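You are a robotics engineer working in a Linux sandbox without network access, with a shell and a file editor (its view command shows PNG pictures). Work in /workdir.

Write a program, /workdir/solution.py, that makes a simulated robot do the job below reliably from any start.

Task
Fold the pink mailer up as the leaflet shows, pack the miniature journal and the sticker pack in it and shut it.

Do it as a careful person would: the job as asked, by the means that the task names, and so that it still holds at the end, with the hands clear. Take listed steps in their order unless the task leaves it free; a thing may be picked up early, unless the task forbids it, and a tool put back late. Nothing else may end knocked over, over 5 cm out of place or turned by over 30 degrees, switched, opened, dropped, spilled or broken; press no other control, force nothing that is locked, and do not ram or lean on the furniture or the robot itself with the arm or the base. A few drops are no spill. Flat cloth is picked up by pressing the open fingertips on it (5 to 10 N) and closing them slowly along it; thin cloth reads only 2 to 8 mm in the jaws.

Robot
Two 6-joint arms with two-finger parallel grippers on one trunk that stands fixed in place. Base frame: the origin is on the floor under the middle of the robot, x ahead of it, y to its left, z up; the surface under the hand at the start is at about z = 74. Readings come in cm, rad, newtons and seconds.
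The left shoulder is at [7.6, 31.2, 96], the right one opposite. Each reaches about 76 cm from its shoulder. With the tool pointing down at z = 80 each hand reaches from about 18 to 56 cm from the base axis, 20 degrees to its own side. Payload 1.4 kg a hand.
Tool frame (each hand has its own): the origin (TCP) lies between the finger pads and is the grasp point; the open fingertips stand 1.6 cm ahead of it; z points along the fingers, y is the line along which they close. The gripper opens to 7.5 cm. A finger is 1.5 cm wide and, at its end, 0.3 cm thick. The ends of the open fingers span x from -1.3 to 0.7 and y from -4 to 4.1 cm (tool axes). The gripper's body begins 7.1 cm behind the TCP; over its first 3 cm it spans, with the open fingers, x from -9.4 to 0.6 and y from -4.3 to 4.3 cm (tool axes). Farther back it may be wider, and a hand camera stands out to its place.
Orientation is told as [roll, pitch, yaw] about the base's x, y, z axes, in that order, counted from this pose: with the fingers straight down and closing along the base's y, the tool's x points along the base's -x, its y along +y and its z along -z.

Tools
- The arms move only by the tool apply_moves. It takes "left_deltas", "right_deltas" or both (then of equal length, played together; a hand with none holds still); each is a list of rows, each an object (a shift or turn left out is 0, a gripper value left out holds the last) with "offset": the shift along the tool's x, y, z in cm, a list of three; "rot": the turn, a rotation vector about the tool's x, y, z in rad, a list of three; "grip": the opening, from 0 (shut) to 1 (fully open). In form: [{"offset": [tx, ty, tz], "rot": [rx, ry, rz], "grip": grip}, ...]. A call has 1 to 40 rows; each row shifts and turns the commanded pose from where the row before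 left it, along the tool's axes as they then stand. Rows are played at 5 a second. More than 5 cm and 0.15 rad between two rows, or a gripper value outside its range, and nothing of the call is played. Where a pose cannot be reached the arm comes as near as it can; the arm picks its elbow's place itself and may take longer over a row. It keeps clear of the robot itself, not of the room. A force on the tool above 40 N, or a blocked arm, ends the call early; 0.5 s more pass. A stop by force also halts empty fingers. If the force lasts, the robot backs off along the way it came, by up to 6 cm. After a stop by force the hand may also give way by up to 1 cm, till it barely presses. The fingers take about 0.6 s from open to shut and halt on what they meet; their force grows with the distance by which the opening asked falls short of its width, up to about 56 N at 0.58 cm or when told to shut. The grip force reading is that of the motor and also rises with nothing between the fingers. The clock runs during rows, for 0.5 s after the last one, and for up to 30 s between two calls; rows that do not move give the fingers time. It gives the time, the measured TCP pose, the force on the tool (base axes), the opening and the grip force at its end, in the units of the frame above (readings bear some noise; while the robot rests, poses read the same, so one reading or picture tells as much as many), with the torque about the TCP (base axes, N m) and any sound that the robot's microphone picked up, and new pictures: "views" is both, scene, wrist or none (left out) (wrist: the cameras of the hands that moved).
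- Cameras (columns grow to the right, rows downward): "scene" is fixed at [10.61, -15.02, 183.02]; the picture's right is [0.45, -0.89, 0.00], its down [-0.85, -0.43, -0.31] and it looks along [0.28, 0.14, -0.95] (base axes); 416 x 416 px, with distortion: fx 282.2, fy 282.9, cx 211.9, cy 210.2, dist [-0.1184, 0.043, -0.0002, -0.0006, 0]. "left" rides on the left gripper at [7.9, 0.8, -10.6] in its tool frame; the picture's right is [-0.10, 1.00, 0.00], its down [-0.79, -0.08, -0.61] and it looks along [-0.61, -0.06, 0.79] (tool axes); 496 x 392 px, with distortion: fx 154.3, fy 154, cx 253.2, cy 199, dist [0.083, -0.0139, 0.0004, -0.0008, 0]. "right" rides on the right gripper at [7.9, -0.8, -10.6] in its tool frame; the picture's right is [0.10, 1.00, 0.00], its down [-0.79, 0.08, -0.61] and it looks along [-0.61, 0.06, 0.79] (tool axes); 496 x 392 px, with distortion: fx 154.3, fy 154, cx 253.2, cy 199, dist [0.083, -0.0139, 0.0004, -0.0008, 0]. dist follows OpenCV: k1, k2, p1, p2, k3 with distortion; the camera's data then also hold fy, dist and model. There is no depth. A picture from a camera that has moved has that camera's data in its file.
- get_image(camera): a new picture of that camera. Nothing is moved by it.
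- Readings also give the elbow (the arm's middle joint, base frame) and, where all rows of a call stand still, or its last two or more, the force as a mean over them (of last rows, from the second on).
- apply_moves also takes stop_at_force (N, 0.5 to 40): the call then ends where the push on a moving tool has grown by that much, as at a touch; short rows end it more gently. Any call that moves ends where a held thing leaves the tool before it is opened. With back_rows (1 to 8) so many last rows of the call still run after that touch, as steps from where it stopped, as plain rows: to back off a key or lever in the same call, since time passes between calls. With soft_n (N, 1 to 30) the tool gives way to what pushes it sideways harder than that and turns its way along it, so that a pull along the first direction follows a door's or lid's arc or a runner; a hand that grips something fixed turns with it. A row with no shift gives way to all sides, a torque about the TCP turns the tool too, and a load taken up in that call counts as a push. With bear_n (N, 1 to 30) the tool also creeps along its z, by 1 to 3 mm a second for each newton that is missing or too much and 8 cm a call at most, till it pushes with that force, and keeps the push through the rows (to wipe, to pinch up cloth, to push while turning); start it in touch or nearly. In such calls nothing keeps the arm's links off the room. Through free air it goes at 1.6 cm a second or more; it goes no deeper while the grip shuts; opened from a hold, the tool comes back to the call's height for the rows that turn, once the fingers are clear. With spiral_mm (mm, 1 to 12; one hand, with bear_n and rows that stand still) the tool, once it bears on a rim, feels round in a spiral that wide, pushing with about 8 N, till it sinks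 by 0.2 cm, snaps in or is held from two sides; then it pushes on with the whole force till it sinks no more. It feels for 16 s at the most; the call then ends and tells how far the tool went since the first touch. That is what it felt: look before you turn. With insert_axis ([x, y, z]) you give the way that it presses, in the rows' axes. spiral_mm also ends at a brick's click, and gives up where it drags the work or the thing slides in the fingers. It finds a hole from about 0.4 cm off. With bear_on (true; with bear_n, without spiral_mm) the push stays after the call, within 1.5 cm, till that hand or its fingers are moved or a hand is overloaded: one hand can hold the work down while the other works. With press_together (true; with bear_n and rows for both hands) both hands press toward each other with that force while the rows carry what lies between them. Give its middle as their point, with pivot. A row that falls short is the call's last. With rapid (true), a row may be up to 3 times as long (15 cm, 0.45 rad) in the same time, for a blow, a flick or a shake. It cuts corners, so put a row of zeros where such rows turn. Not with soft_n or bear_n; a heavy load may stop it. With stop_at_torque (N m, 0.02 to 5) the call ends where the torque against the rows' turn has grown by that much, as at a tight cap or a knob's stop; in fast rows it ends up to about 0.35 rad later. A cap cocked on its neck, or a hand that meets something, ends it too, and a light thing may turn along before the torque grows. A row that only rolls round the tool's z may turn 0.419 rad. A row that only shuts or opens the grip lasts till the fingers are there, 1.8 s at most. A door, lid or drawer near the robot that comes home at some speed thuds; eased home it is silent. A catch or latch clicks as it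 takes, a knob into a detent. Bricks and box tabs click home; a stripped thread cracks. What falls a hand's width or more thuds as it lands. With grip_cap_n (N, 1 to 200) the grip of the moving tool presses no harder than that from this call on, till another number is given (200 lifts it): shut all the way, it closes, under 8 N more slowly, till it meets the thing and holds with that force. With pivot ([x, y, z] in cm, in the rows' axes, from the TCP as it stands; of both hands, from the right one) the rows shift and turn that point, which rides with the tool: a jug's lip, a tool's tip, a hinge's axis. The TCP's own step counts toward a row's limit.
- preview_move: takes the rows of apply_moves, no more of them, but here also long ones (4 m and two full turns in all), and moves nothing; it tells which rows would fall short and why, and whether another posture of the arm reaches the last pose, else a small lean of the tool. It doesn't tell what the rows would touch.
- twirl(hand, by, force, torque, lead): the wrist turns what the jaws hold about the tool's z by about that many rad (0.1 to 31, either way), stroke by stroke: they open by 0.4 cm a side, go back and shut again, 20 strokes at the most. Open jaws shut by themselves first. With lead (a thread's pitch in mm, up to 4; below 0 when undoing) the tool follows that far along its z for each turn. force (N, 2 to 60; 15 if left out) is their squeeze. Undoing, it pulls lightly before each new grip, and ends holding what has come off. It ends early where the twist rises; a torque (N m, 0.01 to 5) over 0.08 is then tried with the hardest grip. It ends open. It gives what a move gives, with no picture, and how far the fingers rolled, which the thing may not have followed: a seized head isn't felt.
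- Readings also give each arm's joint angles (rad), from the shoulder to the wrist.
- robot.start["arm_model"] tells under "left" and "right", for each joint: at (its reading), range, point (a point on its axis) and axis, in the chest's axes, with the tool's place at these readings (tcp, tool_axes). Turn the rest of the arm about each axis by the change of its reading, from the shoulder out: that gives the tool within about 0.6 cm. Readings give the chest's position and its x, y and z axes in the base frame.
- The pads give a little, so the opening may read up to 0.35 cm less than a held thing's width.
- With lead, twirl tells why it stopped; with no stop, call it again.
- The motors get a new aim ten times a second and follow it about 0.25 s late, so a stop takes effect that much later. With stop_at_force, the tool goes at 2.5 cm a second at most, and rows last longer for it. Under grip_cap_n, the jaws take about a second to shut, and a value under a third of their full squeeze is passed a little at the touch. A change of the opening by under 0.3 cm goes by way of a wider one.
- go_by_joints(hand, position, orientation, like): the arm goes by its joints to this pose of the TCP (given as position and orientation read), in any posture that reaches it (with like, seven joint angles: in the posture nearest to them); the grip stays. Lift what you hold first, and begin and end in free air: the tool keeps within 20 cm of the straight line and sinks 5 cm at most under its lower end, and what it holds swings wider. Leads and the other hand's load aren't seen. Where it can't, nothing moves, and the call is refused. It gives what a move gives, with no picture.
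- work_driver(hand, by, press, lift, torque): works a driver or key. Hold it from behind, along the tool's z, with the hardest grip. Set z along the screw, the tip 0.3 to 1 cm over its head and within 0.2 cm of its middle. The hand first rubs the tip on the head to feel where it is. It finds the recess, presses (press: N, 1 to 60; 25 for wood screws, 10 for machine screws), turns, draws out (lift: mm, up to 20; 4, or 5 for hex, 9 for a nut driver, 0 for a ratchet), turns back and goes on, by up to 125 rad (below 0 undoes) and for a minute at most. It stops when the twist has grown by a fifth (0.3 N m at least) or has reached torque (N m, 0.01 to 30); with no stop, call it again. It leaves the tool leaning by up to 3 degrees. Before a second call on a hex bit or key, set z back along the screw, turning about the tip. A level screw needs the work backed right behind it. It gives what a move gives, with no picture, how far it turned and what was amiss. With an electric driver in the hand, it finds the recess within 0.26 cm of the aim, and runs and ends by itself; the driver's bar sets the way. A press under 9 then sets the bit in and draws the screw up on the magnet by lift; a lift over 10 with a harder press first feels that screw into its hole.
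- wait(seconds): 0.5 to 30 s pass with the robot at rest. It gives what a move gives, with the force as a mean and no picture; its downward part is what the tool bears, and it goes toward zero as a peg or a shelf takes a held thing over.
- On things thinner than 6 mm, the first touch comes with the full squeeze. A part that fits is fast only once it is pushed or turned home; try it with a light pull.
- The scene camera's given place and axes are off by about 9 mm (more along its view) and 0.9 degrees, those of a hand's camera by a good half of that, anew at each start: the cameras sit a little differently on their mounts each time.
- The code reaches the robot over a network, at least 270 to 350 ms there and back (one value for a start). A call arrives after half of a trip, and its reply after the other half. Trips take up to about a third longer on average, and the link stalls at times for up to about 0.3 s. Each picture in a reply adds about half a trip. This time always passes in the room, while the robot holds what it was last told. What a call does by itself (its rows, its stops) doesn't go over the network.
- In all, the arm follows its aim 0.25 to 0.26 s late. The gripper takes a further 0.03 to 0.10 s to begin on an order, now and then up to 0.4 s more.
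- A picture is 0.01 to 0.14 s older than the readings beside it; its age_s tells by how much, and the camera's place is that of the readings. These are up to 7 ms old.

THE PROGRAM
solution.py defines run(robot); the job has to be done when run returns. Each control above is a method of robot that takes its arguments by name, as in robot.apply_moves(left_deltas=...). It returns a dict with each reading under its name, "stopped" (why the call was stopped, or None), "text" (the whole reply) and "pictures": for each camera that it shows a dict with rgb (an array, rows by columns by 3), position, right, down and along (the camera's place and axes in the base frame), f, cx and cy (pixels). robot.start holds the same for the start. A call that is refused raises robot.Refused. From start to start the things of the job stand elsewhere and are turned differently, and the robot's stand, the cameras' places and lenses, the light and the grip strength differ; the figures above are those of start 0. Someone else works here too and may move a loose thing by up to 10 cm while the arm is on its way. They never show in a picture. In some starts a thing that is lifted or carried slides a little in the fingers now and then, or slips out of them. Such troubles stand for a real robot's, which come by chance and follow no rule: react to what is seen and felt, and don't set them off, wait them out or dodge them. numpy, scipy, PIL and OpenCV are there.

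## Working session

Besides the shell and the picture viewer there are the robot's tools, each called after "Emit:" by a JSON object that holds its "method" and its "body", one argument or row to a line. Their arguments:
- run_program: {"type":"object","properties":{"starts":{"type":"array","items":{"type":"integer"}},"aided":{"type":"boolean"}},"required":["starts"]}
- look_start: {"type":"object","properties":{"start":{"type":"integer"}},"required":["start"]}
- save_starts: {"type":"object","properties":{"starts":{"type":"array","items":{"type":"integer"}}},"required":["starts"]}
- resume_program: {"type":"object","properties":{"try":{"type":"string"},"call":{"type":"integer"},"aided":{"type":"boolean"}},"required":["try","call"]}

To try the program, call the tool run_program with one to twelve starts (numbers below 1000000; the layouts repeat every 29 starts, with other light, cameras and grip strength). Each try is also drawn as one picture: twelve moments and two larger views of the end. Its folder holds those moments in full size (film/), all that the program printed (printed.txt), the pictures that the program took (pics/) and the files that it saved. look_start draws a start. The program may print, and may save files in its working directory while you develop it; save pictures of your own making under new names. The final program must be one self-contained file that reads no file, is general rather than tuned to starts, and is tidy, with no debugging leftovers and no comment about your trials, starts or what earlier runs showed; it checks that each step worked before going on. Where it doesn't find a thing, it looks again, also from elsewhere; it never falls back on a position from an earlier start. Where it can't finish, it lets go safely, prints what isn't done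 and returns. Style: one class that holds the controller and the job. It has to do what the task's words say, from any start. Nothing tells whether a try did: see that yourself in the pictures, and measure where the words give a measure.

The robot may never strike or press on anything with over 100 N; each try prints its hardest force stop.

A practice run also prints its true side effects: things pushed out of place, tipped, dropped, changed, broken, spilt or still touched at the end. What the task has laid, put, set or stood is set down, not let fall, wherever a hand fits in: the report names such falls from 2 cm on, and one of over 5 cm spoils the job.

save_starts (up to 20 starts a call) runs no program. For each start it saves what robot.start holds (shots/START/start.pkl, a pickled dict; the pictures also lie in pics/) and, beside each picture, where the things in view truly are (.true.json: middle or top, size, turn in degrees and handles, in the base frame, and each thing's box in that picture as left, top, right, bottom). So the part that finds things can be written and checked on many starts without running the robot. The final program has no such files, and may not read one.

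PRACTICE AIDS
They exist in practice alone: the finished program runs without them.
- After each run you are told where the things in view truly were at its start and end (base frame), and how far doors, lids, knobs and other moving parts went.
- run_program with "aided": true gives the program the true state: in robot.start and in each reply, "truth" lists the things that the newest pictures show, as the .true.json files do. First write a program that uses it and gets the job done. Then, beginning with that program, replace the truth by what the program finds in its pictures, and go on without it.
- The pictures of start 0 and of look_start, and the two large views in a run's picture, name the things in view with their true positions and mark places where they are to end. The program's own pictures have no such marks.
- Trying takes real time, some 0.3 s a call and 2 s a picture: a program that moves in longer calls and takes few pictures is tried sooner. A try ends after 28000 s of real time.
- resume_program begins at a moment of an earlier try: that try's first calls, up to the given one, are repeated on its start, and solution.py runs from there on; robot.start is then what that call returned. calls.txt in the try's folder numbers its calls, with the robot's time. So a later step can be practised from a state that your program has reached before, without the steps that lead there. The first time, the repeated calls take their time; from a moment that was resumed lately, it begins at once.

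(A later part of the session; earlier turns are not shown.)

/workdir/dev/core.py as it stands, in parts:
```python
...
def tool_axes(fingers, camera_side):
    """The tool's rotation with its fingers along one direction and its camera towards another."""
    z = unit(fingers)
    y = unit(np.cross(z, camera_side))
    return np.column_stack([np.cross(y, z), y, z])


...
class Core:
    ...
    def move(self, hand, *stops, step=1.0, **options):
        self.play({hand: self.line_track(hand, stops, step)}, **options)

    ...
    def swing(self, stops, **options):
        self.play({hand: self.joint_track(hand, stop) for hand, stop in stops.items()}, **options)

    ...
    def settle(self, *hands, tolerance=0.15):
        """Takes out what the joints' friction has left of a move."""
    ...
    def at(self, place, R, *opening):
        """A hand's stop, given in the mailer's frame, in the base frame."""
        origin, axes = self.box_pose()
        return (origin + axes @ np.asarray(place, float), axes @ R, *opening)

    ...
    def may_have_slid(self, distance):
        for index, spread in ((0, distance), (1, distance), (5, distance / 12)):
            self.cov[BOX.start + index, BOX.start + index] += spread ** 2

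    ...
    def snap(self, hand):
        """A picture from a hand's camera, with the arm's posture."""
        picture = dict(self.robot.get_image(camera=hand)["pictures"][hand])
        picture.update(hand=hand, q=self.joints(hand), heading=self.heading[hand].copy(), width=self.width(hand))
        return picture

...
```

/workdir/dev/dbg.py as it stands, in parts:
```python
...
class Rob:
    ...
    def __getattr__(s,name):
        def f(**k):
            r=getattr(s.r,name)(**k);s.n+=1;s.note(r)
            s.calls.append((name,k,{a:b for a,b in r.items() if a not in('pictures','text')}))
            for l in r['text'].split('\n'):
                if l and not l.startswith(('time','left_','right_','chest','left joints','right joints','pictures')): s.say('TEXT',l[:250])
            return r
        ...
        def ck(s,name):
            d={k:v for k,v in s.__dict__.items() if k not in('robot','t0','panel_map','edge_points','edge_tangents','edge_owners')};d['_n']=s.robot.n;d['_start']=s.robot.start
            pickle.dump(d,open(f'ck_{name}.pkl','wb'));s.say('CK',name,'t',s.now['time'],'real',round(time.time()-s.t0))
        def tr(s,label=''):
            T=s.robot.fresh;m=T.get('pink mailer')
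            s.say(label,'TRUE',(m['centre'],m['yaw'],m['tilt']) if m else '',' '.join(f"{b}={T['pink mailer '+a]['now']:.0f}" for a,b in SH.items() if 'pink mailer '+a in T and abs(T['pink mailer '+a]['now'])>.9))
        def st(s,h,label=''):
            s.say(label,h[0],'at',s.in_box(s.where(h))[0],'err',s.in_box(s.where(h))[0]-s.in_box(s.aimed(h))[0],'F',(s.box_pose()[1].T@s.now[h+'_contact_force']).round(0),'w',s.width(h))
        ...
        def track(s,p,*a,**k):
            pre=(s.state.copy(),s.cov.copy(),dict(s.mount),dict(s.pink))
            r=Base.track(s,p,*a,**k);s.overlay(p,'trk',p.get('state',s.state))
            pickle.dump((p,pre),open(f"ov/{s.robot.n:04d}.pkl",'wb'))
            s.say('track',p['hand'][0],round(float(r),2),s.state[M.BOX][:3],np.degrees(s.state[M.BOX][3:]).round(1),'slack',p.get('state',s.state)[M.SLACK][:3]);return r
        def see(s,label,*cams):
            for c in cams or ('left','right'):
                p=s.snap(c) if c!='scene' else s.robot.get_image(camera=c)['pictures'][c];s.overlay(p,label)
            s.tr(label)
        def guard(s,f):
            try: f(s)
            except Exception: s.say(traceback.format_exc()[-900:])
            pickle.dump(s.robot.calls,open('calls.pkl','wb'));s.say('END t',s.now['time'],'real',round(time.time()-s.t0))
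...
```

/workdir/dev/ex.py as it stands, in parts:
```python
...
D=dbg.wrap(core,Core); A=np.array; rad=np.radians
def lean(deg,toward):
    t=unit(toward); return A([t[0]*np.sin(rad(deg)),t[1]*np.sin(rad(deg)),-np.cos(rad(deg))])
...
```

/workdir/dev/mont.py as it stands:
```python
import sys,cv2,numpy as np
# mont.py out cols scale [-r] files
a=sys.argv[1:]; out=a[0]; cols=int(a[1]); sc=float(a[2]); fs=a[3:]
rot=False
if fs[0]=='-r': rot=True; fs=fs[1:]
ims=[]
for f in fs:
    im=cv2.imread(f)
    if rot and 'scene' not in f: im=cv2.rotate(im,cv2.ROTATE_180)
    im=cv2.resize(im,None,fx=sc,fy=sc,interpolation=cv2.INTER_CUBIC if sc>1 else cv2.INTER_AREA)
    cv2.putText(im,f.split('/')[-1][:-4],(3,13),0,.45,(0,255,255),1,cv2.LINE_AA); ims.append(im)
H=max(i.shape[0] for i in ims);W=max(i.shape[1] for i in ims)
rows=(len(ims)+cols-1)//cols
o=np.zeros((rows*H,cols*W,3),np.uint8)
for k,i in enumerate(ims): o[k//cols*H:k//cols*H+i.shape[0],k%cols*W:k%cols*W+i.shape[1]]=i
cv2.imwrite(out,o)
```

Emit:
{"method": "run_program", "body": {
  "starts": [1],
  "aided": true
}}

```text
start 1: the program ran to its end; ended at 177 s after 73 calls; force stops 0; side effects: none; picture: runs/007_start1/film.png
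truly, at the start (base frame, cm): pink mailer middle [37.6, -0.7, 74.1], turned -84.0 degrees; miniature journal middle [31.5, 42.5, 74.9], turned 28.0 degrees; pink mailer inside top [38.0, -0.7, 74.3], turned -84.0 degrees; sticker pack middle [26.7, -28.2, 74.8], turned 44.0 degrees; pink mailer right front ear middle [30.2, -13.7, 74.1], turned to -0.0 degrees (shut 90.0, open 0.0); pink mailer left inner wall middle [35.6, 18.5, 74.1], turned to 0.0 degrees (shut 90.0, open 0.0); pink mailer left wall top middle [35.9, 15.3, 74.1], turned to 0.0 degrees (shut 90.0, open 0.0); pink mailer left outer wall middle [36.2, 12.0, 74.1], turned to -0.0 degrees (shut 90.0, open 0.0); pink mailer right outer wall middle [38.9, -13.4, 74.1], turned to -0.0 degrees (shut 90.0, open 0.0); pink mailer right wall top middle [39.2, -16.7, 74.1], turned to 0.0 degrees (shut 90.0, open 0.0); pink mailer right inner wall middle [39.6, -19.9, 74.1], turned to 0.0 degrees (shut 90.0, open 0.0); pink mailer left front ear middle [27.6, 10.4, 74.1], turned to -0.0 degrees (shut 90.0, open 0.0); pink mailer left back ear middle [45.0, 12.2, 74.1], turned to 0.0 degrees (shut 90.0, open 0.0); pink mailer front wall middle [28.8, -1.6, 74.1], turned to 0.0 degrees (shut 90.0, open 0.0); pink mailer right back ear middle [47.5, -11.8, 74.1], turned to 0.0 degrees (shut 90.0, open 0.0); pink mailer left lid wing middle [54.0, 11.9, 74.1], turned to 0.0 degrees (shut 90.0, open 0.0)
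truly, at the end (base frame, cm): pink mailer middle [37.6, -0.7, 74.1], turned -84.0 degrees; miniature journal middle [31.5, 42.5, 74.9], turned 28.0 degrees; pink mailer inside top [38.0, -0.7, 74.3], turned -84.0 degrees; sticker pack middle [26.7, -28.2, 74.8], turned 44.0 degrees; pink mailer right inner wall middle [39.6, -19.9, 74.1], turned to 0.0 degrees (shut 90.0, open 0.0); pink mailer left inner wall middle [35.6, 18.5, 74.1], turned to 0.0 degrees (shut 90.0, open 0.0); pink mailer right wall top middle [39.2, -16.7, 74.1], turned to 0.0 degrees (shut 90.0, open 0.0); pink mailer right front ear middle [30.2, -13.7, 74.1], turned to -0.0 degrees (shut 90.0, open 0.0); pink mailer left wall top middle [35.9, 15.3, 74.1], turned to 0.0 degrees (shut 90.0, open 0.0); pink mailer right outer wall middle [38.9, -13.4, 74.1], turned to -0.0 degrees (shut 90.0, open 0.0); pink mailer left outer wall middle [36.2, 12.0, 74.1], turned to -0.0 degrees (shut 90.0, open 0.0); pink mailer left front ear middle [27.6, 10.4, 74.1], turned to -0.0 degrees (shut 90.0, open 0.0); pink mailer right back ear middle [47.5, -11.8, 74.1], turned to 0.0 degrees (shut 90.0, open 0.0); pink mailer left back ear middle [45.0, 12.2, 74.1], turned to 0.0 degrees (shut 90.0, open 0.0); pink mailer front wall middle [28.8, -1.6, 74.1], turned to 0.0 degrees (shut 90.0, open 0.0); pink mailer left lid wing middle [54.0, 11.9, 74.1], turned to 0.0 degrees (shut 90.0, open 0.0)
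truly, parts that move: pink mailer right front ear turns from 90 (shut) to 0 (open) degrees: -0 at the start, -0 to -0 on the way, -0 at the end; pink mailer left inner wall turns from 90 (shut) to 0 (open) degrees: 0 at the start, 0 to 0 on the way, 0 at the end; pink mailer left wall top turns from 90 (shut) to 0 (open) degrees: 0 at the start, 0 to 0 on the way, 0 at the end; pink mailer left outer wall turns from 90 (shut) to 0 (open) degrees: -0 at the start, -0 to -0 on the way, -0 at the end; pink mailer right outer wall turns from 90 (shut) to 0 (open) degrees: -0 at the start, -0 to -0 on the way, -0 at the end; pink mailer right wall top turns from 90 (shut) to 0 (open) degrees: 0 at the start, 0 to 0 on the way, 0 at the end; pink mailer right inner wall turns from 90 (shut) to 0 (open) degrees: 0 at the start, 0 to 0 on the way, 0 at the end; pink mailer left front ear turns from 90 (shut) to 0 (open) degrees: -0 at the start, -0 to -0 on the way, -0 at the end
```

```bash
cd /workdir; dev/L; tail -2 $(ls -dt runs/*|head -1)/calls.txt
```

```text
/workdir/runs/007_start1
[4] TEXT taken
[6] TEXT taken
[8] TEXT taken
[8] mount 0.19331889698373714 [ 8.16  0.82 -9.78]
[8] track l 0.8 [38.01 -0.91 74.01] [ -0.   0. -88.] slack [ 0. -0. -0.]
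[10] TEXT taken
[10] track l 0.7 [38.08 -1.14 74.05] [  0.    0.  -84.5] slack [ 0.02 -0.01 -0.01]
[10]  l at [-5.99 -2.22  6.5 ] err [ 0.12 -0.3   0.03] F [ -4. -10.   1.] w 0.0
[12] TEXT taken
[12] track l 0.72 [38.13 -1.12 74.04] [  0.    0.  -84.6] slack [ 0.   -0.02 -0.01]
[12]  l at [-5.02  6.63  6.61] err [-0.3  -0.01 -0.67] F [ 1.  1. -4.] w 0.0
[14] TEXT taken
[14] track l 1.0 [38.08 -0.94 74.13] [ -0.    0.  -84.1] slack [-0.03 -0.01 -0.01]
[14]  l at [-3.67  4.08  9.21] err [-0.34 -0.06 -0.51] F [ 5.  6. -2.] w 0.0
[16] TEXT taken
[16] track l 0.79 [38.03 -1.   74.28] [ -0.    0.1 -84.2] slack [ 0.01  0.   -0.04]
[16]  l at [ 1.03 -1.67  9.85] err [-0.27  0.16 -0.33] F [-0.  1.  3.] w 0.0
[18] TEXT taken
[18] track l 0.89 [38.02 -0.98 74.27] [ -0.    0.1 -84.2] slack [-0.05 -0.    0.  ]
[18]  l at [ 0.13 -0.6   6.37] err [ 0.05 -0.44 -0.24] F [-4. -6.  0.] w 0.0
[20] TEXT taken
[20] track l 0.96 [38.15 -0.95 74.54] [ -0.    0.1 -83.9] slack [-0.07 -0.03  0.03]
[20]  l at [-5.68 12.07 13.4 ] err [ 0.2  -0.26  0.04] F [ -7. -13.  -3.] w 0.0
[22] TEXT taken
[22] track l 0.88 [38.13 -0.94 74.56] [ -0.    0.1 -83.8] slack [ 0.    0.   -0.01]
[22]  l at [-6.69 -0.74 14.98] err [-0.25  0.11 -0.12] F [ 5.  4. -0.] w 0.0
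[24] TEXT taken
[24] track l 0.86 [38.09 -0.94 74.56] [ -0.    0.1 -83.6] slack [-0.01 -0.04  0.02]
[24]  l at [-10.55   4.55  14.99] err [ 0.05 -0.26 -0.12] F [ -2. -10.  -1.] w 0.0
[26] TEXT taken
[26] track l 0.96 [38.05 -0.9  74.42] [ -0.    0.1 -83.7] slack [-0.01  0.02  0.06]
[26]  l at [-6.26 -4.53  5.89] err [-0.59 -0.01 -0.33] F [ 5.  3. -4.] w 0.0
[28] TEXT taken
[28] track l 0.97 [37.99 -0.84 74.41] [ -0.    0.1 -83.8] slack [ 0.04 -0.01 -0.03]
[28]  l at [ 2.73 -7.67 14.  ] err [-0.28  0.02 -0.23] F [-11.  -2.  -2.] w 0.0
[30] TEXT taken
[30] track l 0.9 [37.96 -0.85 74.4 ] [ -0.    0.1 -83.9] slack [0.04 0.05 0.01]
[30]  l at [-2.2   5.74 12.75] err [ 0.22 -0.45  0.03] F [ -6. -10.  -1.] w 0.0
[32] TEXT taken
[32] track l 0.99 [37.96 -0.84 74.4 ] [ -0.    0.1 -83.8] slack [-0.   -0.01  0.  ]
[32]  l at [-5.79 -0.64 10.75] err [ 0.11 -0.32 -0.27] F [ 5.  6. -0.] w 0.0
[34] TEXT taken
[34] track l 0.99 [37.94 -0.82 74.4 ] [ -0.    0.2 -83.8] slack [ 0.01  0.02 -0.03]
[34]  l at [3.32 3.55 9.55] err [-0.24  0.24  0.07] F [-7. -8.  0.] w 0.0
[36] TEXT taken
[36] track l 0.94 [37.94 -0.78 74.4 ] [ -0.    0.2 -83.8] slack [-0.06 -0.04 -0.  ]
[36]  l at [-9.06 11.39  5.21] err [ 0.16 -0.48 -0.82] F [ 6.  7. -2.] w 0.0
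[40] TEXT taken
[42] TEXT taken
[44] TEXT taken
[44] mount 0.16990937277266913 [  8.47  -0.86 -10.21]
[44] track r 0.8 [37.97 -0.81 74.36] [ -0.    0.2 -83.8] slack [-0.    0.01  0.  ]
[46] TEXT taken
[46] track r 0.86 [37.97 -0.86 74.36] [ -0.    0.2 -83.8] slack [-0.04  0.    0.  ]
[46]  r at [2.92 5.42 7.34] err [-0.26 -0.29 -0.4 ] F [-2.  3.  1.] w 0.0
[48] TEXT taken
[48] track r 0.98 [37.89 -0.87 74.36] [ -0.    0.2 -83.9] slack [-0.02  0.   -0.02]
[48]  r at [-0.8   3.83 15.63] err [ 0.18  0.13 -0.05] F [ 6. -4. -1.] w 0.0
[50] TEXT taken
[50] track r 0.99 [38.06 -0.7  74.28] [ -0.    0.2 -83.6] slack [-0.02 -0.01  0.02]
[50]  r at [13.77 -5.51 13.11] err [-0.14 -0.12  0.12] F [-2.  6. -0.] w 0.0
[52] TEXT taken
[52] track r 0.66 [38.05 -0.7  74.28] [ -0.    0.2 -83.6] slack [ 0.   -0.02 -0.01]
[52]  r at [-2.48  7.87 10.27] err [ 0.37  0.11 -0.11] F [ 6. -5.  0.] w 0.0
[54] TEXT taken
[54] track r 0.88 [38.03 -0.73 74.25] [ -0.    0.2 -83.7] slack [0.02 0.04 0.  ]
[54]  r at [ 0.31  2.65 13.96] err [0.23 0.19 0.07] F [ 9. -7. -2.] w 0.0
[56] TEXT taken
[56] track r 0.97 [38.02 -0.75 74.24] [ -0.    0.2 -83.7] slack [-0.03  0.04 -0.03]
[56]  r at [10.18  4.76 13.06] err [-0.31 -0.2  -0.4 ] F [-3.  9.  0.] w 0.0
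[58] TEXT taken
[58] track r 0.92 [38.02 -0.75 74.25] [ -0.    0.2 -83.7] slack [ 0.02  0.03 -0.02]
[58]  r at [10.51 -6.17 14.11] err [-0.17 -0.17  0.12] F [-1.  6.  0.] w 0.0
[60] TEXT taken
[60] track r 0.94 [38.01 -0.8  74.22] [ -0.    0.2 -83.7] slack [-0.04 -0.05  0.04]
[60]  r at [ 5.05  2.64 12.14] err [ 0.38  0.07 -0.24] F [ 3. -7. -2.] w 0.0
[62] TEXT taken
[62] track r 0.81 [38.02 -0.79 74.23] [ -0.    0.2 -83.7] slack [-0.02  0.02 -0.02]
[62]  r at [11.09  1.8  12.18] err [ 0.29  0.14 -0.09] F [ 5. -5. -1.] w 0.0
[64] TEXT taken
[64] track r 0.87 [38.01 -0.81 74.22] [ -0.    0.2 -83.7] slack [ 0.04 -0.03 -0.04]
[64]  r at [ 8.08  3.06 14.32] err [-0.25 -0.21 -0.16] F [-4.  7.  1.] w 0.0
[66] TEXT taken
[66] track r 0.97 [37.94 -0.85 74.2 ] [  0.    0.2 -83.8] slack [ 0.04 -0.03 -0.07]
[66]  r at [-1.16 -5.47 10.18] err [ 0.38  0.13 -0.22] F [1. 3. 4.] w 0.0
[68] TEXT taken
[68] track r 0.82 [37.93 -0.86 74.21] [ -0.    0.3 -83.8] slack [-0.01 -0.01  0.01]
[68]  r at [13.34 -4.61 11.75] err [-0.13 -0.2  -0.11] F [-2. -7. -0.] w 0.0
[70] TEXT taken
[70] track r 0.88 [37.94 -0.84 74.21] [  0.    0.3 -83.8] slack [0.03 0.02 0.02]
[70]  r at [ 9.61  4.56 12.31] err [-0.24 -0.16 -0.2 ] F [0. 1. 4.] w 0.0
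[72] TEXT taken
[72] track r 0.94 [37.96 -0.79 74.18] [  0.    0.3 -83.8] slack [-0.06 -0.03 -0.07]
[72]  r at [ 6.84 -1.45  8.26] err [ 0.29  0.14 -0.02] F [-2.  6. -1.] w 0.0
[73]  TRUE ([37.6, -0.7, 74.1], -84.0, 0) 
[73] CK cal t 177.0 real 94
[73] END t 177.0 real 94
72 172.7 s get_image
73 177.0 s apply_moves
```

```bash
cd /workdir; sed -i "s/'right joints','pictures'))/'right joints','pictures','taken'))/" dev/dbg.py; cat > solution.py <<'E'
import sys; sys.path.insert(0,'/workdir/dev')
from ex import *
def exp(s):
    L,R='left','right'
    RL=tool_axes(lean(20,[1,0,0]),[0,-1,0]); RR=tool_axes(lean(30,[-1,0,0]),[0,-1,0])
    s.swing({L:s.at([0,0,4],RL,0),R:s.at([23.5,0,4],RR,0)})
    s.move(L,s.at([0,0,1],RL));s.settle(L);s.st(L)
    s.move(R,s.at([23.2,0,1],RR));s.settle(R);s.st(R)
    for z in (.5,.2,-.1,-.4,-.8): s.move(L,s.at([0,0,z],RL));s.st(L)
    for z in (.5,.2,-.1,-.3): s.move(R,s.at([23.2,0,z],RR));s.st(R)
    s.track(s.snap(R));s.ck('touch')
    for x in (22.6,22.2,21.9): s.move(R,s.at([x,0,-.2],RR),step=.3);s.st(R)
    s.see('a',R)
    for a in (5,10,20,30,45,60,75,90):
        r=5.4 if a<25 else 4.8
        s.move(R,s.at([16.4+r*np.cos(rad(a)),0,r*np.sin(rad(a))],RR),step=.3);s.st(R,a);s.see(str(a),R)
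    s.move(R,s.at([24,0,7],RR));s.see('rel',R)
    s.robot.wait(seconds=10);s.see('rel',R)
def run(robot): D(robot,'/workdir/runs/007_start1/ck_cal.pkl').guard(exp)
E
cat > dev/V <<'E'
#!/usr/bin/env bash
# V cols scale pattern...
R=$(ls -dt /workdir/runs/*|head -1); c=$1; s=$2; shift; shift; F=""
for p in "$@"; do F="$F $(ls $R/ov/$p*.jpg)"; done
python3 /workdir/dev/mont.py /workdir/view/a.png $c $s $F
E
chmod +x dev/V
```

```text
(no output)
```

Emit:
{"method": "resume_program", "body": {
  "try": "007_start1",
  "call": 73,
  "aided": true
}}

```text
start 1: the program ran to its end; ended at 237 s after 40 calls; force stops 0; side effects: mailer is still touched; picture: runs/008_start1/film.png
truly, at the start (base frame, cm): pink mailer middle [37.6, -0.7, 74.1], turned -84.0 degrees; miniature journal middle [31.5, 42.5, 74.9], turned 28.0 degrees; pink mailer inside top [38.0, -0.7, 74.3], turned -84.0 degrees; sticker pack middle [26.7, -28.2, 74.8], turned 44.0 degrees; pink mailer right front ear middle [30.2, -13.7, 74.1], turned to -0.0 degrees (shut 90.0, open 0.0); pink mailer left inner wall middle [35.6, 18.5, 74.1], turned to 0.0 degrees (shut 90.0, open 0.0); pink mailer left wall top middle [35.9, 15.3, 74.1], turned to 0.0 degrees (shut 90.0, open 0.0); pink mailer left outer wall middle [36.2, 12.0, 74.1], turned to -0.0 degrees (shut 90.0, open 0.0); pink mailer right outer wall middle [38.9, -13.4, 74.1], turned to -0.0 degrees (shut 90.0, open 0.0); pink mailer right wall top middle [39.2, -16.7, 74.1], turned to 0.0 degrees (shut 90.0, open 0.0); pink mailer right inner wall middle [39.6, -19.9, 74.1], turned to 0.0 degrees (shut 90.0, open 0.0); pink mailer left front ear middle [27.6, 10.4, 74.1], turned to -0.0 degrees (shut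 90.0, open 0.0); pink mailer left back ear middle [45.0, 12.2, 74.1], turned to 0.0 degrees (shut 90.0, open 0.0); pink mailer front wall middle [28.8, -1.6, 74.1], turned to 0.0 degrees (shut 90.0, open 0.0); pink mailer right back ear middle [47.5, -11.8, 74.1], turned to 0.0 degrees (shut 90.0, open 0.0); pink mailer left lid wing middle [54.0, 11.9, 74.1], turned to 0.0 degrees (shut 90.0, open 0.0)
truly, at the end (base frame, cm): pink mailer middle [37.6, -0.8, 74.1], turned -84.0 degrees; miniature journal middle [31.5, 42.5, 74.9], turned 28.0 degrees; pink mailer inside top [38.0, -0.8, 74.3], turned -84.0 degrees; sticker pack middle [26.7, -28.2, 74.8], turned 44.0 degrees; pink mailer back wall middle [46.4, 0.1, 74.1], turned to 0.0 degrees (shut 90.0, open 0.0); pink mailer front wall middle [28.8, -1.7, 74.1], turned to 0.0 degrees (shut 90.0, open 0.0); pink mailer right inner wall middle [39.6, -20.0, 74.2], turned to -0.0 degrees (shut 90.0, open 0.0); pink mailer right wall top middle [39.3, -16.8, 74.2], turned to -0.0 degrees (shut 90.0, open 0.0); pink mailer left outer wall middle [36.2, 11.9, 74.1], turned to 0.0 degrees (shut 90.0, open 0.0); pink mailer right outer wall middle [38.9, -13.6, 74.2], turned to 0.0 degrees (shut 90.0, open 0.0); pink mailer left back ear middle [45.0, 12.1, 74.1], turned to 0.0 degrees (shut 90.0, open 0.0); pink mailer left front ear middle [27.6, 10.3, 74.2], turned to 0.0 degrees (shut 90.0, open 0.0); pink mailer right back ear middle [47.5, -12.0, 74.1], turned to 0.0 degrees (shut 90.0, open 0.0); pink mailer right front ear middle [30.2, -13.8, 74.2], turned to 0.0 degrees (shut 90.0, open 0.0); pink mailer left wall top middle [35.9, 15.2, 74.2], turned to -0.0 degrees (shut 90.0, open 0.0); pink mailer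 lid middle [55.0, 1.0, 74.1], turned to -0.0 degrees (shut 90.0, open 0.0)
truly, parts that move: pink mailer right front ear turns from 90 (shut) to 0 (open) degrees: -0 at the start, -0 to -0 on the way, 0 at the end; pink mailer left inner wall turns from 90 (shut) to 0 (open) degrees: 0 at the start, 0 to 0 on the way, 0 at the end; pink mailer left wall top turns from 90 (shut) to 0 (open) degrees: 0 at the start, 0 to 0 on the way, -0 at the end; pink mailer left outer wall turns from 90 (shut) to 0 (open) degrees: -0 at the start, -0 to -0 on the way, 0 at the end; pink mailer right outer wall turns from 90 (shut) to 0 (open) degrees: -0 at the start, -0 to -0 on the way, 0 at the end; pink mailer right wall top turns from 90 (shut) to 0 (open) degrees: 0 at the start, 0 to 0 on the way, -0 at the end; pink mailer right inner wall turns from 90 (shut) to 0 (open) degrees: 0 at the start, 0 to 0 on the way, -0 at the end; pink mailer left front ear turns from 90 (shut) to 0 (open) degrees: -0 at the start, -0 to -0 on the way, 0 at the end
```

```bash
cd /workdir; dev/L; dev/V 4 .4 '*r_[0-9ar]'
```

```text
/workdir/runs/008_start1
[78]  l at [ 0.09 -0.05  1.03] err [ 0.09 -0.05  0.03] F [-3. -2.  1.] w 0.0
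[79]  r at [23.32 -0.03  0.96] err [ 0.11 -0.04 -0.04] F [ 2. -1.  3.] w 0.0
[80]  l at [ 0.09 -0.01  0.67] err [ 0.09 -0.01  0.17] F [-2. -1.  4.] w 0.0
[81]  l at [ 0.1  -0.07  0.63] err [ 0.1  -0.07  0.43] F [-0.  1.  4.] w 0.0
[82]  l at [ 0.11 -0.06  0.55] err [ 0.11 -0.06  0.65] F [-3. -1.  6.] w 0.0
[83]  l at [ 0.11 -0.05  0.56] err [ 0.11 -0.05  0.96] F [-1.  3.  9.] w 0.0
[84]  l at [ 0.16 -0.04  0.58] err [ 0.16 -0.04  1.38] F [-4. -2.  9.] w 0.0
[85]  r at [23.27  0.02  0.52] err [0.07 0.01 0.02] F [ 2. -0.  3.] w 0.0
[86]  r at [23.26  0.02  0.29] err [0.05 0.01 0.09] F [3. 1. 3.] w 0.0
[87]  r at [23.26  0.04  0.24] err [0.06 0.04 0.34] F [2. 1. 7.] w 0.0
[88]  r at [23.26  0.04  0.24] err [0.06 0.04 0.54] F [3. 0. 8.] w 0.0
[89] track r 0.79 [37.89 -0.73 74.14] [  0.    0.3 -83.8] slack [ 0.02 -0.02  0.01]
[89] CK touch t 198.4 real 14
[90]  r at [23.32  0.14  0.26] err [0.72 0.13 0.46] F [8. 6. 3.] w 0.0
[91]  r at [23.17  0.19  0.26] err [0.97 0.18 0.46] F [8. 6. 1.] w 0.0
[92]  r at [22.94  0.22  0.27] err [1.04 0.21 0.47] F [7. 6. 1.] w 0.0
[93] a TRUE ([37.6, -0.8, 74.1], -84.0, 0) 
[94] 5 r at [22.52  0.05  0.33] err [ 0.74  0.05 -0.14] F [ 7.  8. -3.] w 0.0
[95] 5 TRUE ([37.6, -0.8, 74.1], -84.0, 0) 
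[96] 10 r at [22.46 -0.02  0.48] err [ 0.74 -0.03 -0.46] F [ 3.  6. -4.] w 0.0
[97] 10 TRUE ([37.6, -0.8, 74.1], -84.0, 0) 
[98] 20 r at [21.53 -0.3   1.51] err [ 0.05 -0.31 -0.33] F [ 3.  5. -4.] w 0.0
[99] 20 TRUE ([37.6, -0.8, 74.1], -84.0, 0) 
[100] 30 r at [20.57 -0.37  2.22] err [ 0.01 -0.37 -0.18] F [ 3.  6. -3.] w 0.0
[101] 30 TRUE ([37.6, -0.8, 74.1], -84.0, 0) 
[102] 45 r at [19.91 -0.31  3.09] err [ 0.11 -0.31 -0.31] F [ 2.  7. -4.] w 0.0
[103] 45 TRUE ([37.6, -0.8, 74.1], -84.0, 0) 
[104] 60 r at [18.95 -0.21  3.9 ] err [ 0.14 -0.22 -0.25] F [ 2.  8. -4.] w 0.0
[105] 60 TRUE ([37.6, -0.8, 74.1], -84.0, 0) 
[106] 75 r at [17.8  -0.23  4.27] err [ 0.16 -0.24 -0.37] F [ 2.  7. -3.] w 0.0
[107] 75 TRUE ([37.6, -0.8, 74.1], -84.0, 0) 
[108] 90 r at [16.49 -0.03  4.46] err [ 0.09 -0.03 -0.34] F [ 2.  8. -2.] w 0.0
[109] 90 TRUE ([37.6, -0.8, 74.1], -84.0, 0) 
[111] rel TRUE ([37.6, -0.8, 74.1], -84.0, 0) 
[113] rel TRUE ([37.6, -0.8, 74.1], -84.0, 0) 
[113] END t 224.7 real 50
```

View /workdir/view/a.png

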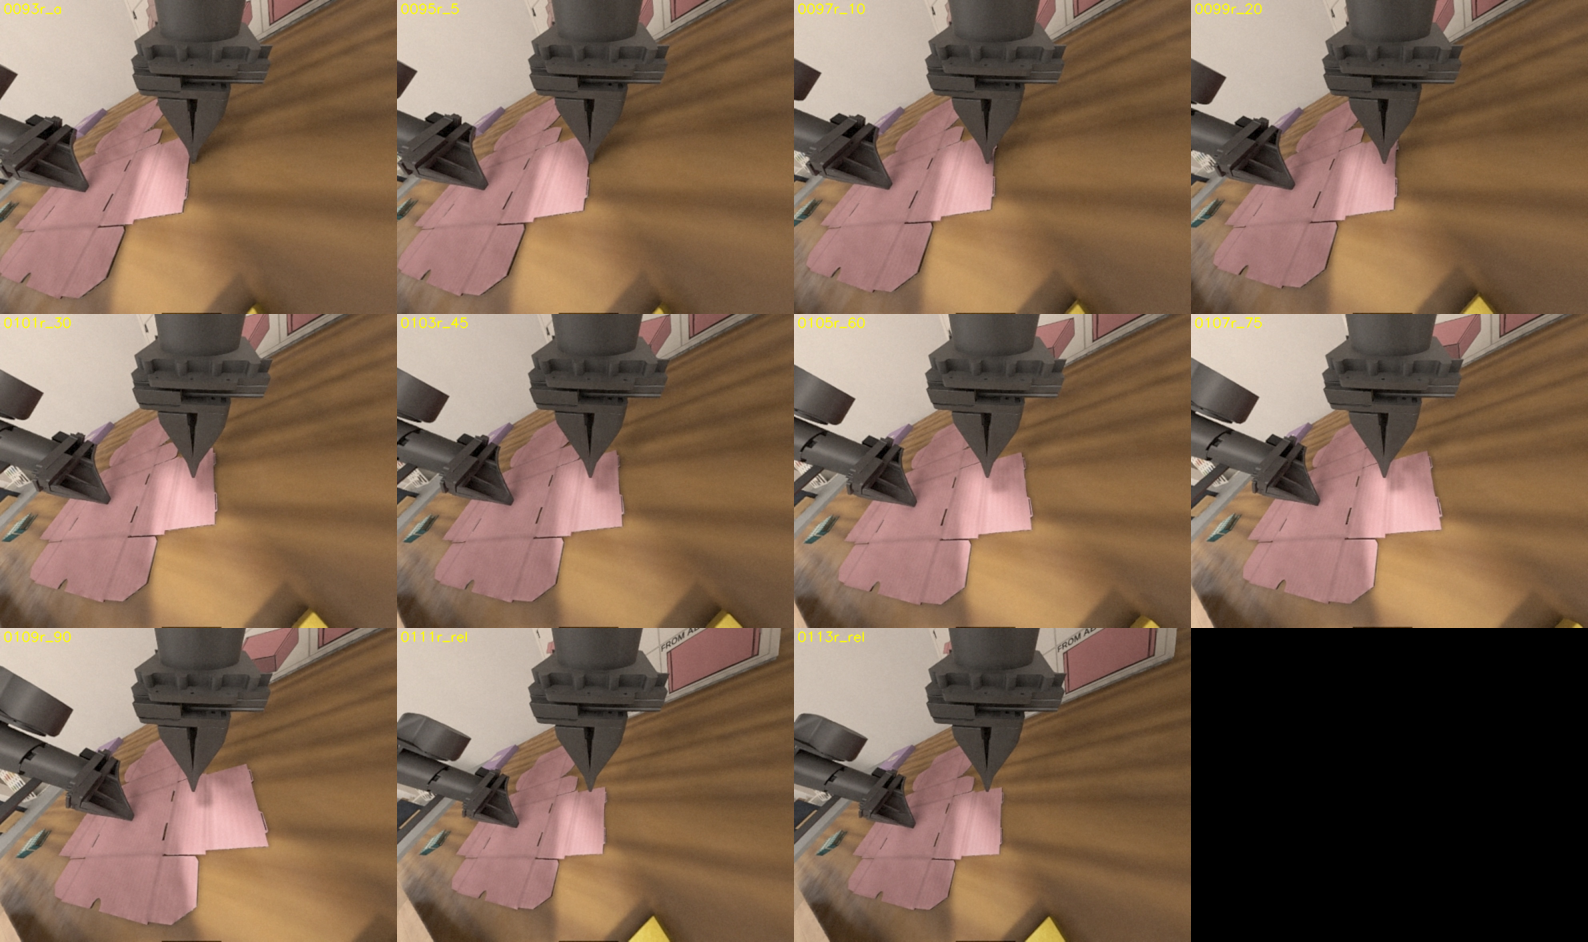

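```bash
cd /workdir; cat > solution.py <<'E'
import sys; sys.path.insert(0,'/workdir/dev')
from ex import *
def exp(s):
    L,R='left','right'
    for ln in (55,30,10):
        RR=tool_axes(lean(ln,[-1,0,0]),[0,-1,0])
        s.move(R,s.at([23.5,0,2],RR));s.move(R,s.at([23,0,.8],RR),step=.4);s.settle(R);s.may_have_slid(.5);s.track(s.snap(R))
        s.move(R,s.at([22.7,0,.1],RR),step=.2);s.st(R,ln)
        for x in (21.8,21.2,20.7): s.move(R,s.at([x,0,.1],RR),step=.2);s.st(R);s.tr()
        s.see('a',R)
        for z in (.7,1.3,2):
            s.move(R,s.at([20.7-z*.3,0,z],RR),step=.2);s.st(R,z);s.tr()
        s.see('a',R)
        s.move(R,s.at([24,0,3],RR));s.tr('rel')
def run(robot): D(robot,'/workdir/runs/008_start1/ck_touch.pkl').guard(exp)
E
tail -1 runs/008_start1/calls.txt
```

```text
113 236.5 s get_image
```

Emit:
{"method": "resume_program", "body": {
  "try": "008_start1",
  "call": 89,
  "aided": true
}}

```text
start 1: the program ran to its end; ended at 264 s after 45 calls; force stops 0; side effects: mailer is still touched; picture: runs/009_start1/film.png
truly, at the start (base frame, cm): pink mailer middle [37.6, -0.7, 74.1], turned -84.0 degrees; miniature journal middle [31.5, 42.5, 74.9], turned 28.0 degrees; pink mailer inside top [38.0, -0.7, 74.3], turned -84.0 degrees; sticker pack middle [26.7, -28.2, 74.8], turned 44.0 degrees; pink mailer right front ear middle [30.2, -13.7, 74.1], turned to -0.0 degrees (shut 90.0, open 0.0); pink mailer left inner wall middle [35.6, 18.5, 74.1], turned to 0.0 degrees (shut 90.0, open 0.0); pink mailer left wall top middle [35.9, 15.3, 74.1], turned to 0.0 degrees (shut 90.0, open 0.0); pink mailer left outer wall middle [36.2, 12.0, 74.1], turned to -0.0 degrees (shut 90.0, open 0.0); pink mailer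 right outer wall middle [38.9, -13.4, 74.1], turned to -0.0 degrees (shut 90.0, open 0.0); pink mailer right wall top middle [39.2, -16.7, 74.1], turned to 0.0 degrees (shut 90.0, open 0.0); pink mailer right inner wall middle [39.6, -19.9, 74.1], turned to 0.0 degrees (shut 90.0, open 0.0); pink mailer left front ear middle [27.6, 10.4, 74.1], turned to -0.0 degrees (shut 90.0, open 0.0); pink mailer left back ear middle [45.0, 12.2, 74.1], turned to 0.0 degrees (shut 90.0, open 0.0); pink mailer front wall middle [28.8, -1.6, 74.1], turned to 0.0 degrees (shut 90.0, open 0.0); pink mailer right back ear middle [47.5, -11.8, 74.1], turned to 0.0 degrees (shut 90.0, open 0.0); pink mailer left lid wing middle [54.0, 11.9, 74.1], turned to 0.0 degrees (shut 90.0, open 0.0)
truly, at the end (base frame, cm): pink mailer middle [37.6, -0.8, 74.1], turned -84.0 degrees; miniature journal middle [31.5, 42.5, 74.9], turned 28.0 degrees; pink mailer inside top [38.0, -0.8, 74.3], turned -84.0 degrees; sticker pack middle [26.7, -28.2, 74.8], turned 44.0 degrees; pink mailer right inner wall middle [39.6, -20.1, 74.2], turned to 0.8 degrees (shut 90.0, open 0.0); pink mailer right wall top middle [39.3, -16.8, 74.2], turned to 0.6 degrees (shut 90.0, open 0.0); pink mailer back wall middle [46.4, 0.1, 74.1], turned to 0.0 degrees (shut 90.0, open 0.0); pink mailer front wall middle [28.8, -1.8, 74.1], turned to 0.0 degrees (shut 90.0, open 0.0); pink mailer right outer wall middle [38.9, -13.6, 74.1], turned to 0.0 degrees (shut 90.0, open 0.0); pink mailer left outer wall middle [36.2, 11.9, 74.1], turned to 0.0 degrees (shut 90.0, open 0.0); pink mailer left back ear middle [45.0, 12.1, 74.1], turned to 0.0 degrees (shut 90.0, open 0.0); pink mailer left front ear middle [27.6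, 10.3, 74.2], turned to 0.0 degrees (shut 90.0, open 0.0); pink mailer right back ear middle [47.5, -12.0, 74.2], turned to 0.0 degrees (shut 90.0, open 0.0); pink mailer right front ear middle [30.2, -13.8, 74.2], turned to 0.0 degrees (shut 90.0, open 0.0); pink mailer left wall top middle [35.9, 15.2, 74.2], turned to -0.0 degrees (shut 90.0, open 0.0); pink mailer lid middle [55.0, 1.0, 74.1], turned to -0.0 degrees (shut 90.0, open 0.0)
truly, parts that move: pink mailer right front ear turns from 90 (shut) to 0 (open) degrees: -0 at the start, -0 to -0 on the way, 0 at the end; pink mailer left inner wall turns from 90 (shut) to 0 (open) degrees: 0 at the start, 0 to 0 on the way, -0 at the end; pink mailer left wall top turns from 90 (shut) to 0 (open) degrees: 0 at the start, 0 to 0 on the way, -0 at the end; pink mailer left outer wall turns from 90 (shut) to 0 (open) degrees: -0 at the start, -0 to -0 on the way, 0 at the end; pink mailer right outer wall turns from 90 (shut) to 0 (open) degrees: -0 at the start, -0 to 4.1 on the way, 0 at the end; pink mailer right wall top turns from 90 (shut) to 0 (open) degrees: 0 at the start, 0 to 3.9 on the way, 0.6 at the end; pink mailer right inner wall turns from 90 (shut) to 0 (open) degrees: 0 at the start, 0 to 3.5 on the way, 0.8 at the end; pink mailer left front ear turns from 90 (shut) to 0 (open) degrees: -0 at the start, -0 to -0 on the way, 0 at the end
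```

```bash
cd /workdir; dev/L; dev/V 3 .5 '*r_[0-9ar]'
```

```text
/workdir/runs/009_start1
[92] track r 0.78 [37.73 -0.59 74.15] [  0.    0.3 -83.8] slack [ 0.   -0.   -0.01]
[93] 55 r at [22.95 -0.    0.24] err [ 0.25 -0.    0.14] F [ 4. -0.  4.] w 0.0
[94]  r at [22.72  0.    0.21] err [ 0.92 -0.    0.11] F [11.  4. -2.] w 0.0
[94]  TRUE ([37.6, -0.8, 74.1], -84.0, 0) 
[95]  r at [22.72 -0.02  0.23] err [ 1.52 -0.02  0.13] F [13.  4. -1.] w 0.0
[95]  TRUE ([37.6, -0.8, 74.1], -84.0, 0) 
[96]  r at [22.66  0.    0.27] err [1.96 0.   0.18] F [13.  3.  0.] w 0.0
[96]  TRUE ([37.6, -0.8, 74.1], -84.0, 0) 
[97] a TRUE ([37.6, -0.8, 74.1], -84.0, 0) 
[98] 0.7 r at [22.64  0.    0.25] err [ 2.15 -0.   -0.45] F [14.  5. -2.] w 0.0
[98]  TRUE ([37.6, -0.8, 74.1], -84.0, 0) 
[99] 1.3 r at [22.62  0.04  0.33] err [ 2.31  0.04 -0.97] F [14.  5. -6.] w 0.0
[99]  TRUE ([37.6, -0.8, 74.1], -84.0, 0) 
[100] 2 r at [22.62  0.06  0.77] err [ 2.51  0.05 -1.22] F [12.  4. -4.] w 0.0
[100]  TRUE ([37.6, -0.8, 74.1], -84.0, 0) Rt=2 Ri=2
[101] a TRUE ([37.6, -0.8, 74.1], -84.0, 0) Rt=2 Ri=2
[102] rel TRUE ([37.6, -0.8, 74.1], -84.0, 0) Rt=1 Ri=1
[107] track r 0.77 [37.88 -0.74 74.15] [ -0.    0.3 -83.8] slack [-0.  0.  0.]
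[108] 30 r at [22.65 -0.26  0.24] err [-0.05 -0.26  0.14] F [ 1. -7.  4.] w 0.0
[109]  r at [22.55 -0.04  0.3 ] err [ 0.75 -0.04  0.2 ] F [7. 3. 2.] w 0.0
[109]  TRUE ([37.6, -0.8, 74.1], -84.0, 0) Rt=1 Ri=1
[110]  r at [22.46 -0.07  0.3 ] err [ 1.26 -0.08  0.2 ] F [8. 4. 1.] w 0.0
[110]  TRUE ([37.6, -0.8, 74.1], -84.0, 0) Rt=1 Ri=1
[111]  r at [22.46 -0.1   0.28] err [ 1.76 -0.11  0.18] F [10.  6.  0.] w 0.0
[111]  TRUE ([37.6, -0.8, 74.1], -84.0, 0) Rt=1 Ri=1
[112] a TRUE ([37.6, -0.8, 74.1], -84.0, 0) Rt=1 Ri=1
[113] 0.7 r at [22.46 -0.18  0.3 ] err [ 1.96 -0.18 -0.4 ] F [ 9.  4. -2.] w 0.0
[113]  TRUE ([37.6, -0.8, 74.1], -84.0, 0) Rt=1 Ri=1
[114] 1.3 r at [22.39 -0.19  0.46] err [ 2.08 -0.2  -0.84] F [ 9.  7. -4.] w 0.0
[114]  TRUE ([37.6, -0.8, 74.1], -84.0, 0) Rt=1 Ri=1
[115] 2 r at [22.38 -0.21  1.15] err [ 2.27 -0.21 -0.85] F [ 9.  5. -4.] w 0.0
[115]  TRUE ([37.6, -0.8, 74.1], -84.0, 0) Ro=3 Rt=2 Ri=2
[116] a TRUE ([37.6, -0.8, 74.1], -84.0, 0) Ro=3 Rt=2 Ri=2
[117] rel TRUE ([37.6, -0.8, 74.1], -84.0, 0) 
[124] track r 0.7 [37.91 -0.89 74.15] [  0.    0.3 -83.8] slack [-0.    0.   -0.01]
[125] 10 r at [22.75 -0.09  0.24] err [ 0.05 -0.09  0.14] F [ 2. -2.  4.] w 0.0
[126]  r at [22.65 -0.03  0.3 ] err [ 0.84 -0.04  0.19] F [ 4. -2.  4.] w 0.0
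[126]  TRUE ([37.6, -0.8, 74.1], -84.0, 0) 
[127]  r at [22.55 -0.08  0.26] err [ 1.35 -0.09  0.16] F [ 6. -1.  6.] w 0.0
[127]  TRUE ([37.6, -0.8, 74.1], -84.0, 0) 
[128]  r at [22.54 -0.07  0.26] err [ 1.83 -0.08  0.16] F [ 6. -2.  7.] w 0.0
[128]  TRUE ([37.6, -0.8, 74.1], -84.0, 0) 
[129] a TRUE ([37.6, -0.8, 74.1], -84.0, 0) 
[130] 0.7 r at [22.23 -0.1   0.48] err [ 1.74 -0.11 -0.22] F [ 6.  3. -3.] w 0.0
[130]  TRUE ([37.6, -0.8, 74.1], -84.0, 0) 
[131] 1.3 r at [22.25 -0.13  0.96] err [ 1.93 -0.13 -0.34] F [ 6. -0. -4.] w 0.0
[131]  TRUE ([37.6, -0.8, 74.1], -84.0, 0) Ro=2 Rt=1 Ri=1
[132] 2 r at [22.12 -0.11  1.67] err [ 2.01 -0.11 -0.33] F [ 6. -1. -4.] w 0.0
[132]  TRUE ([37.6, -0.8, 74.1], -84.0, 0) Ro=4 Rt=4 Ri=3
[133] a TRUE ([37.6, -0.8, 74.1], -84.0, 0) Ro=4 Rt=4 Ri=4
[134] rel TRUE ([37.6, -0.8, 74.1], -84.0, 0) 
[134] END t 263.8 real 66
```

```bash
cd /workdir; cat > solution.py <<'E'
import sys; sys.path.insert(0,'/workdir/dev')
from ex import *
def exp(s):
    L,R='left','right'
    RR=tool_axes(lean(55,[-1,0,0]),[0,-1,0])
    s.move(R,s.at([23.5,0,2],RR));s.move(R,s.at([23,0,.8],RR),step=.4);s.settle(R)
    s.move(R,s.at([22.7,0,.1],RR),s.at([21.2,0,.1],RR),step=.2)
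    for x,z in ((21,1.5),(20.6,2.5),(20,3.5),(19,4.5),(17,4.5),(15,4)):
        s.move(R,s.at([x,0,z],RR),step=.3);s.st(R,z);s.tr()
    s.see('a',R);s.ck('under')
    for a in (60,90,115):
        s.move(R,*[s.at([10.1+4.3*np.cos(rad(b)),0,4.3*np.sin(rad(b))],RR) for b in range(30,a+1,5)],step=.5);s.st(R,a);s.see('b',R)
        s.move(R,*[s.at([10.1+4.3*np.cos(rad(b)),0,4.3*np.sin(rad(b))],RR) for b in range(a,59,-10)],s.at([17,0,2],RR),s.at([22,0,2],RR),step=1);s.see('rel',R)
        s.robot.wait(seconds=10);s.tr('10s')
def run(robot): D(robot,'/workdir/runs/008_start1/ck_touch.pkl').guard(exp)
E
```

```text
(no output)
```

Emit:
{"method": "resume_program", "body": {
  "try": "008_start1",
  "call": 89,
  "aided": true
}}

```text
start 1: the program ran to its end; ended at 287 s after 28 calls; force stops 0; side effects: mailer is still touched; picture: runs/010_start1/film.png
truly, at the start (base frame, cm): pink mailer middle [37.6, -0.7, 74.1], turned -84.0 degrees; miniature journal middle [31.5, 42.5, 74.9], turned 28.0 degrees; pink mailer inside top [38.0, -0.7, 74.3], turned -84.0 degrees; sticker pack middle [26.7, -28.2, 74.8], turned 44.0 degrees; pink mailer right front ear middle [30.2, -13.7, 74.1], turned to -0.0 degrees (shut 90.0, open 0.0); pink mailer left inner wall middle [35.6, 18.5, 74.1], turned to 0.0 degrees (shut 90.0, open 0.0); pink mailer left wall top middle [35.9, 15.3, 74.1], turned to 0.0 degrees (shut 90.0, open 0.0); pink mailer left outer wall middle [36.2, 12.0, 74.1], turned to -0.0 degrees (shut 90.0, open 0.0); pink mailer right outer wall middle [38.9, -13.4, 74.1], turned to -0.0 degrees (shut 90.0, open 0.0); pink mailer right wall top middle [39.2, -16.7, 74.1], turned to 0.0 degrees (shut 90.0, open 0.0); pink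 mailer right inner wall middle [39.6, -19.9, 74.1], turned to 0.0 degrees (shut 90.0, open 0.0); pink mailer left front ear middle [27.6, 10.4, 74.1], turned to -0.0 degrees (shut 90.0, open 0.0); pink mailer left back ear middle [45.0, 12.2, 74.1], turned to 0.0 degrees (shut 90.0, open 0.0); pink mailer front wall middle [28.8, -1.6, 74.1], turned to 0.0 degrees (shut 90.0, open 0.0); pink mailer right back ear middle [47.5, -11.8, 74.1], turned to 0.0 degrees (shut 90.0, open 0.0); pink mailer left lid wing middle [54.0, 11.9, 74.1], turned to 0.0 degrees (shut 90.0, open 0.0)
truly, at the end (base frame, cm): pink mailer middle [37.6, -0.9, 74.1], turned -84.0 degrees; miniature journal middle [31.5, 42.5, 74.9], turned 28.0 degrees; pink mailer inside top [38.0, -0.9, 74.3], turned -84.0 degrees; sticker pack middle [26.7, -28.2, 74.8], turned 44.0 degrees; pink mailer right inner wall middle [39.6, -20.1, 74.2], turned to 0.0 degrees (shut 90.0, open 0.0); pink mailer right wall top middle [39.3, -16.9, 74.2], turned to 0.0 degrees (shut 90.0, open 0.0); pink mailer back wall middle [46.4, 0.0, 74.1], turned to 0.0 degrees (shut 90.0, open 0.0); pink mailer front wall middle [28.8, -1.8, 74.1], turned to 0.0 degrees (shut 90.0, open 0.0); pink mailer right outer wall middle [38.9, -13.6, 74.1], turned to 0.0 degrees (shut 90.0, open 0.0); pink mailer left outer wall middle [36.2, 11.8, 74.1], turned to 0.0 degrees (shut 90.0, open 0.0); pink mailer right back ear middle [47.5, -12.1, 74.1], turned to 0.0 degrees (shut 90.0, open 0.0); pink mailer right front ear middle [30.2, -13.9, 74.2], turned to 0.0 degrees (shut 90.0, open 0.0); pink mailer left back ear middle [45.0, 12.0, 74.1], turned to 0.0 degrees (shut 90.0, open 0.0); pink mailer left front ear middle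 [27.6, 10.2, 74.2], turned to 0.0 degrees (shut 90.0, open 0.0); pink mailer left wall top middle [35.9, 15.1, 74.2], turned to -0.0 degrees (shut 90.0, open 0.0); pink mailer lid middle [55.0, 0.9, 74.1], turned to -0.0 degrees (shut 90.0, open 0.0)
truly, parts that move: pink mailer right front ear turns from 90 (shut) to 0 (open) degrees: -0 at the start, -0 to -0 on the way, 0 at the end; pink mailer left inner wall turns from 90 (shut) to 0 (open) degrees: 0 at the start, 0 to 0 on the way, 0 at the end; pink mailer left wall top turns from 90 (shut) to 0 (open) degrees: 0 at the start, 0 to 0 on the way, -0 at the end; pink mailer left outer wall turns from 90 (shut) to 0 (open) degrees: -0 at the start, -0 to -0 on the way, 0 at the end; pink mailer right outer wall turns from 90 (shut) to 0 (open) degrees: -0 at the start, -0 to -0 on the way, 0 at the end; pink mailer right wall top turns from 90 (shut) to 0 (open) degrees: 0 at the start, 0 to 0 on the way, 0 at the end; pink mailer right inner wall turns from 90 (shut) to 0 (open) degrees: 0 at the start, 0 to 0 on the way, 0 at the end; pink mailer left front ear turns from 90 (shut) to 0 (open) degrees: -0 at the start, -0 to -0 on the way, 0 at the end
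```

```bash
cd /workdir; dev/L; dev/V 4 .4 '*r_[0-9abr]'
```

```text
/workdir/runs/010_start1
[96] 1.5 r at [20.84 -0.26  1.15] err [-0.16 -0.27 -0.35] F [ 3.  6. -4.] w 0.0
[96]  TRUE ([37.6, -0.8, 74.1], -84.0, 0) 
[97] 2.5 r at [20.68 -0.28  2.17] err [ 0.08 -0.28 -0.33] F [ 5.  6. -5.] w 0.0
[97]  TRUE ([37.6, -0.8, 74.1], -84.0, 0) 
[98] 3.5 r at [20.07 -0.2   3.09] err [ 0.06 -0.2  -0.41] F [ 5.  7. -4.] w 0.0
[98]  TRUE ([37.6, -0.8, 74.1], -84.0, 0) 
[99] 4.5 r at [19.1  -0.19  4.04] err [ 0.1  -0.19 -0.46] F [ 5.  6. -4.] w 0.0
[99]  TRUE ([37.6, -0.8, 74.1], -84.0, 0) 
[100] 4.5 r at [17.11 -0.28  4.12] err [ 0.11 -0.28 -0.38] F [ 4.  4. -5.] w 0.0
[100]  TRUE ([37.6, -0.8, 74.1], -84.0, 0) 
[101] 4 r at [15.13 -0.23  3.66] err [ 0.13 -0.23 -0.34] F [ 5.  6. -4.] w 0.0
[101]  TRUE ([37.6, -0.8, 74.1], -84.0, 0) 
[102] a TRUE ([37.6, -0.8, 74.1], -84.0, 0) 
[102] CK under t 221.2 real 21
[103] 60 r at [12.41 -0.17  3.3 ] err [ 0.15 -0.17 -0.42] F [ 3.  7. -5.] w 0.0
[104] b TRUE ([37.6, -0.8, 74.1], -84.0, 0) 
[106] rel TRUE ([37.6, -0.8, 74.1], -84.0, 0) 
[107] 10s TRUE ([37.6, -0.8, 74.1], -84.0, 0) 
[108] 90 r at [10.24 -0.25  3.91] err [ 0.14 -0.25 -0.39] F [ 4.  7. -4.] w 0.0
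[109] b TRUE ([37.6, -0.9, 74.1], -84.0, 0) 
[111] rel TRUE ([37.6, -0.9, 74.1], -84.0, 0) 
[112] 10s TRUE ([37.6, -0.9, 74.1], -84.0, 0) 
[113] 115 r at [ 8.47 -0.11  3.91] err [ 0.19 -0.12  0.01] F [ 2.  5. -0.] w 0.0
[114] b TRUE ([37.6, -0.9, 74.1], -84.0, 0) 
[116] rel TRUE ([37.6, -0.9, 74.1], -84.0, 0) 
[117] 10s TRUE ([37.6, -0.9, 74.1], -84.0, 0) 
[117] END t 275.5 real 74
```

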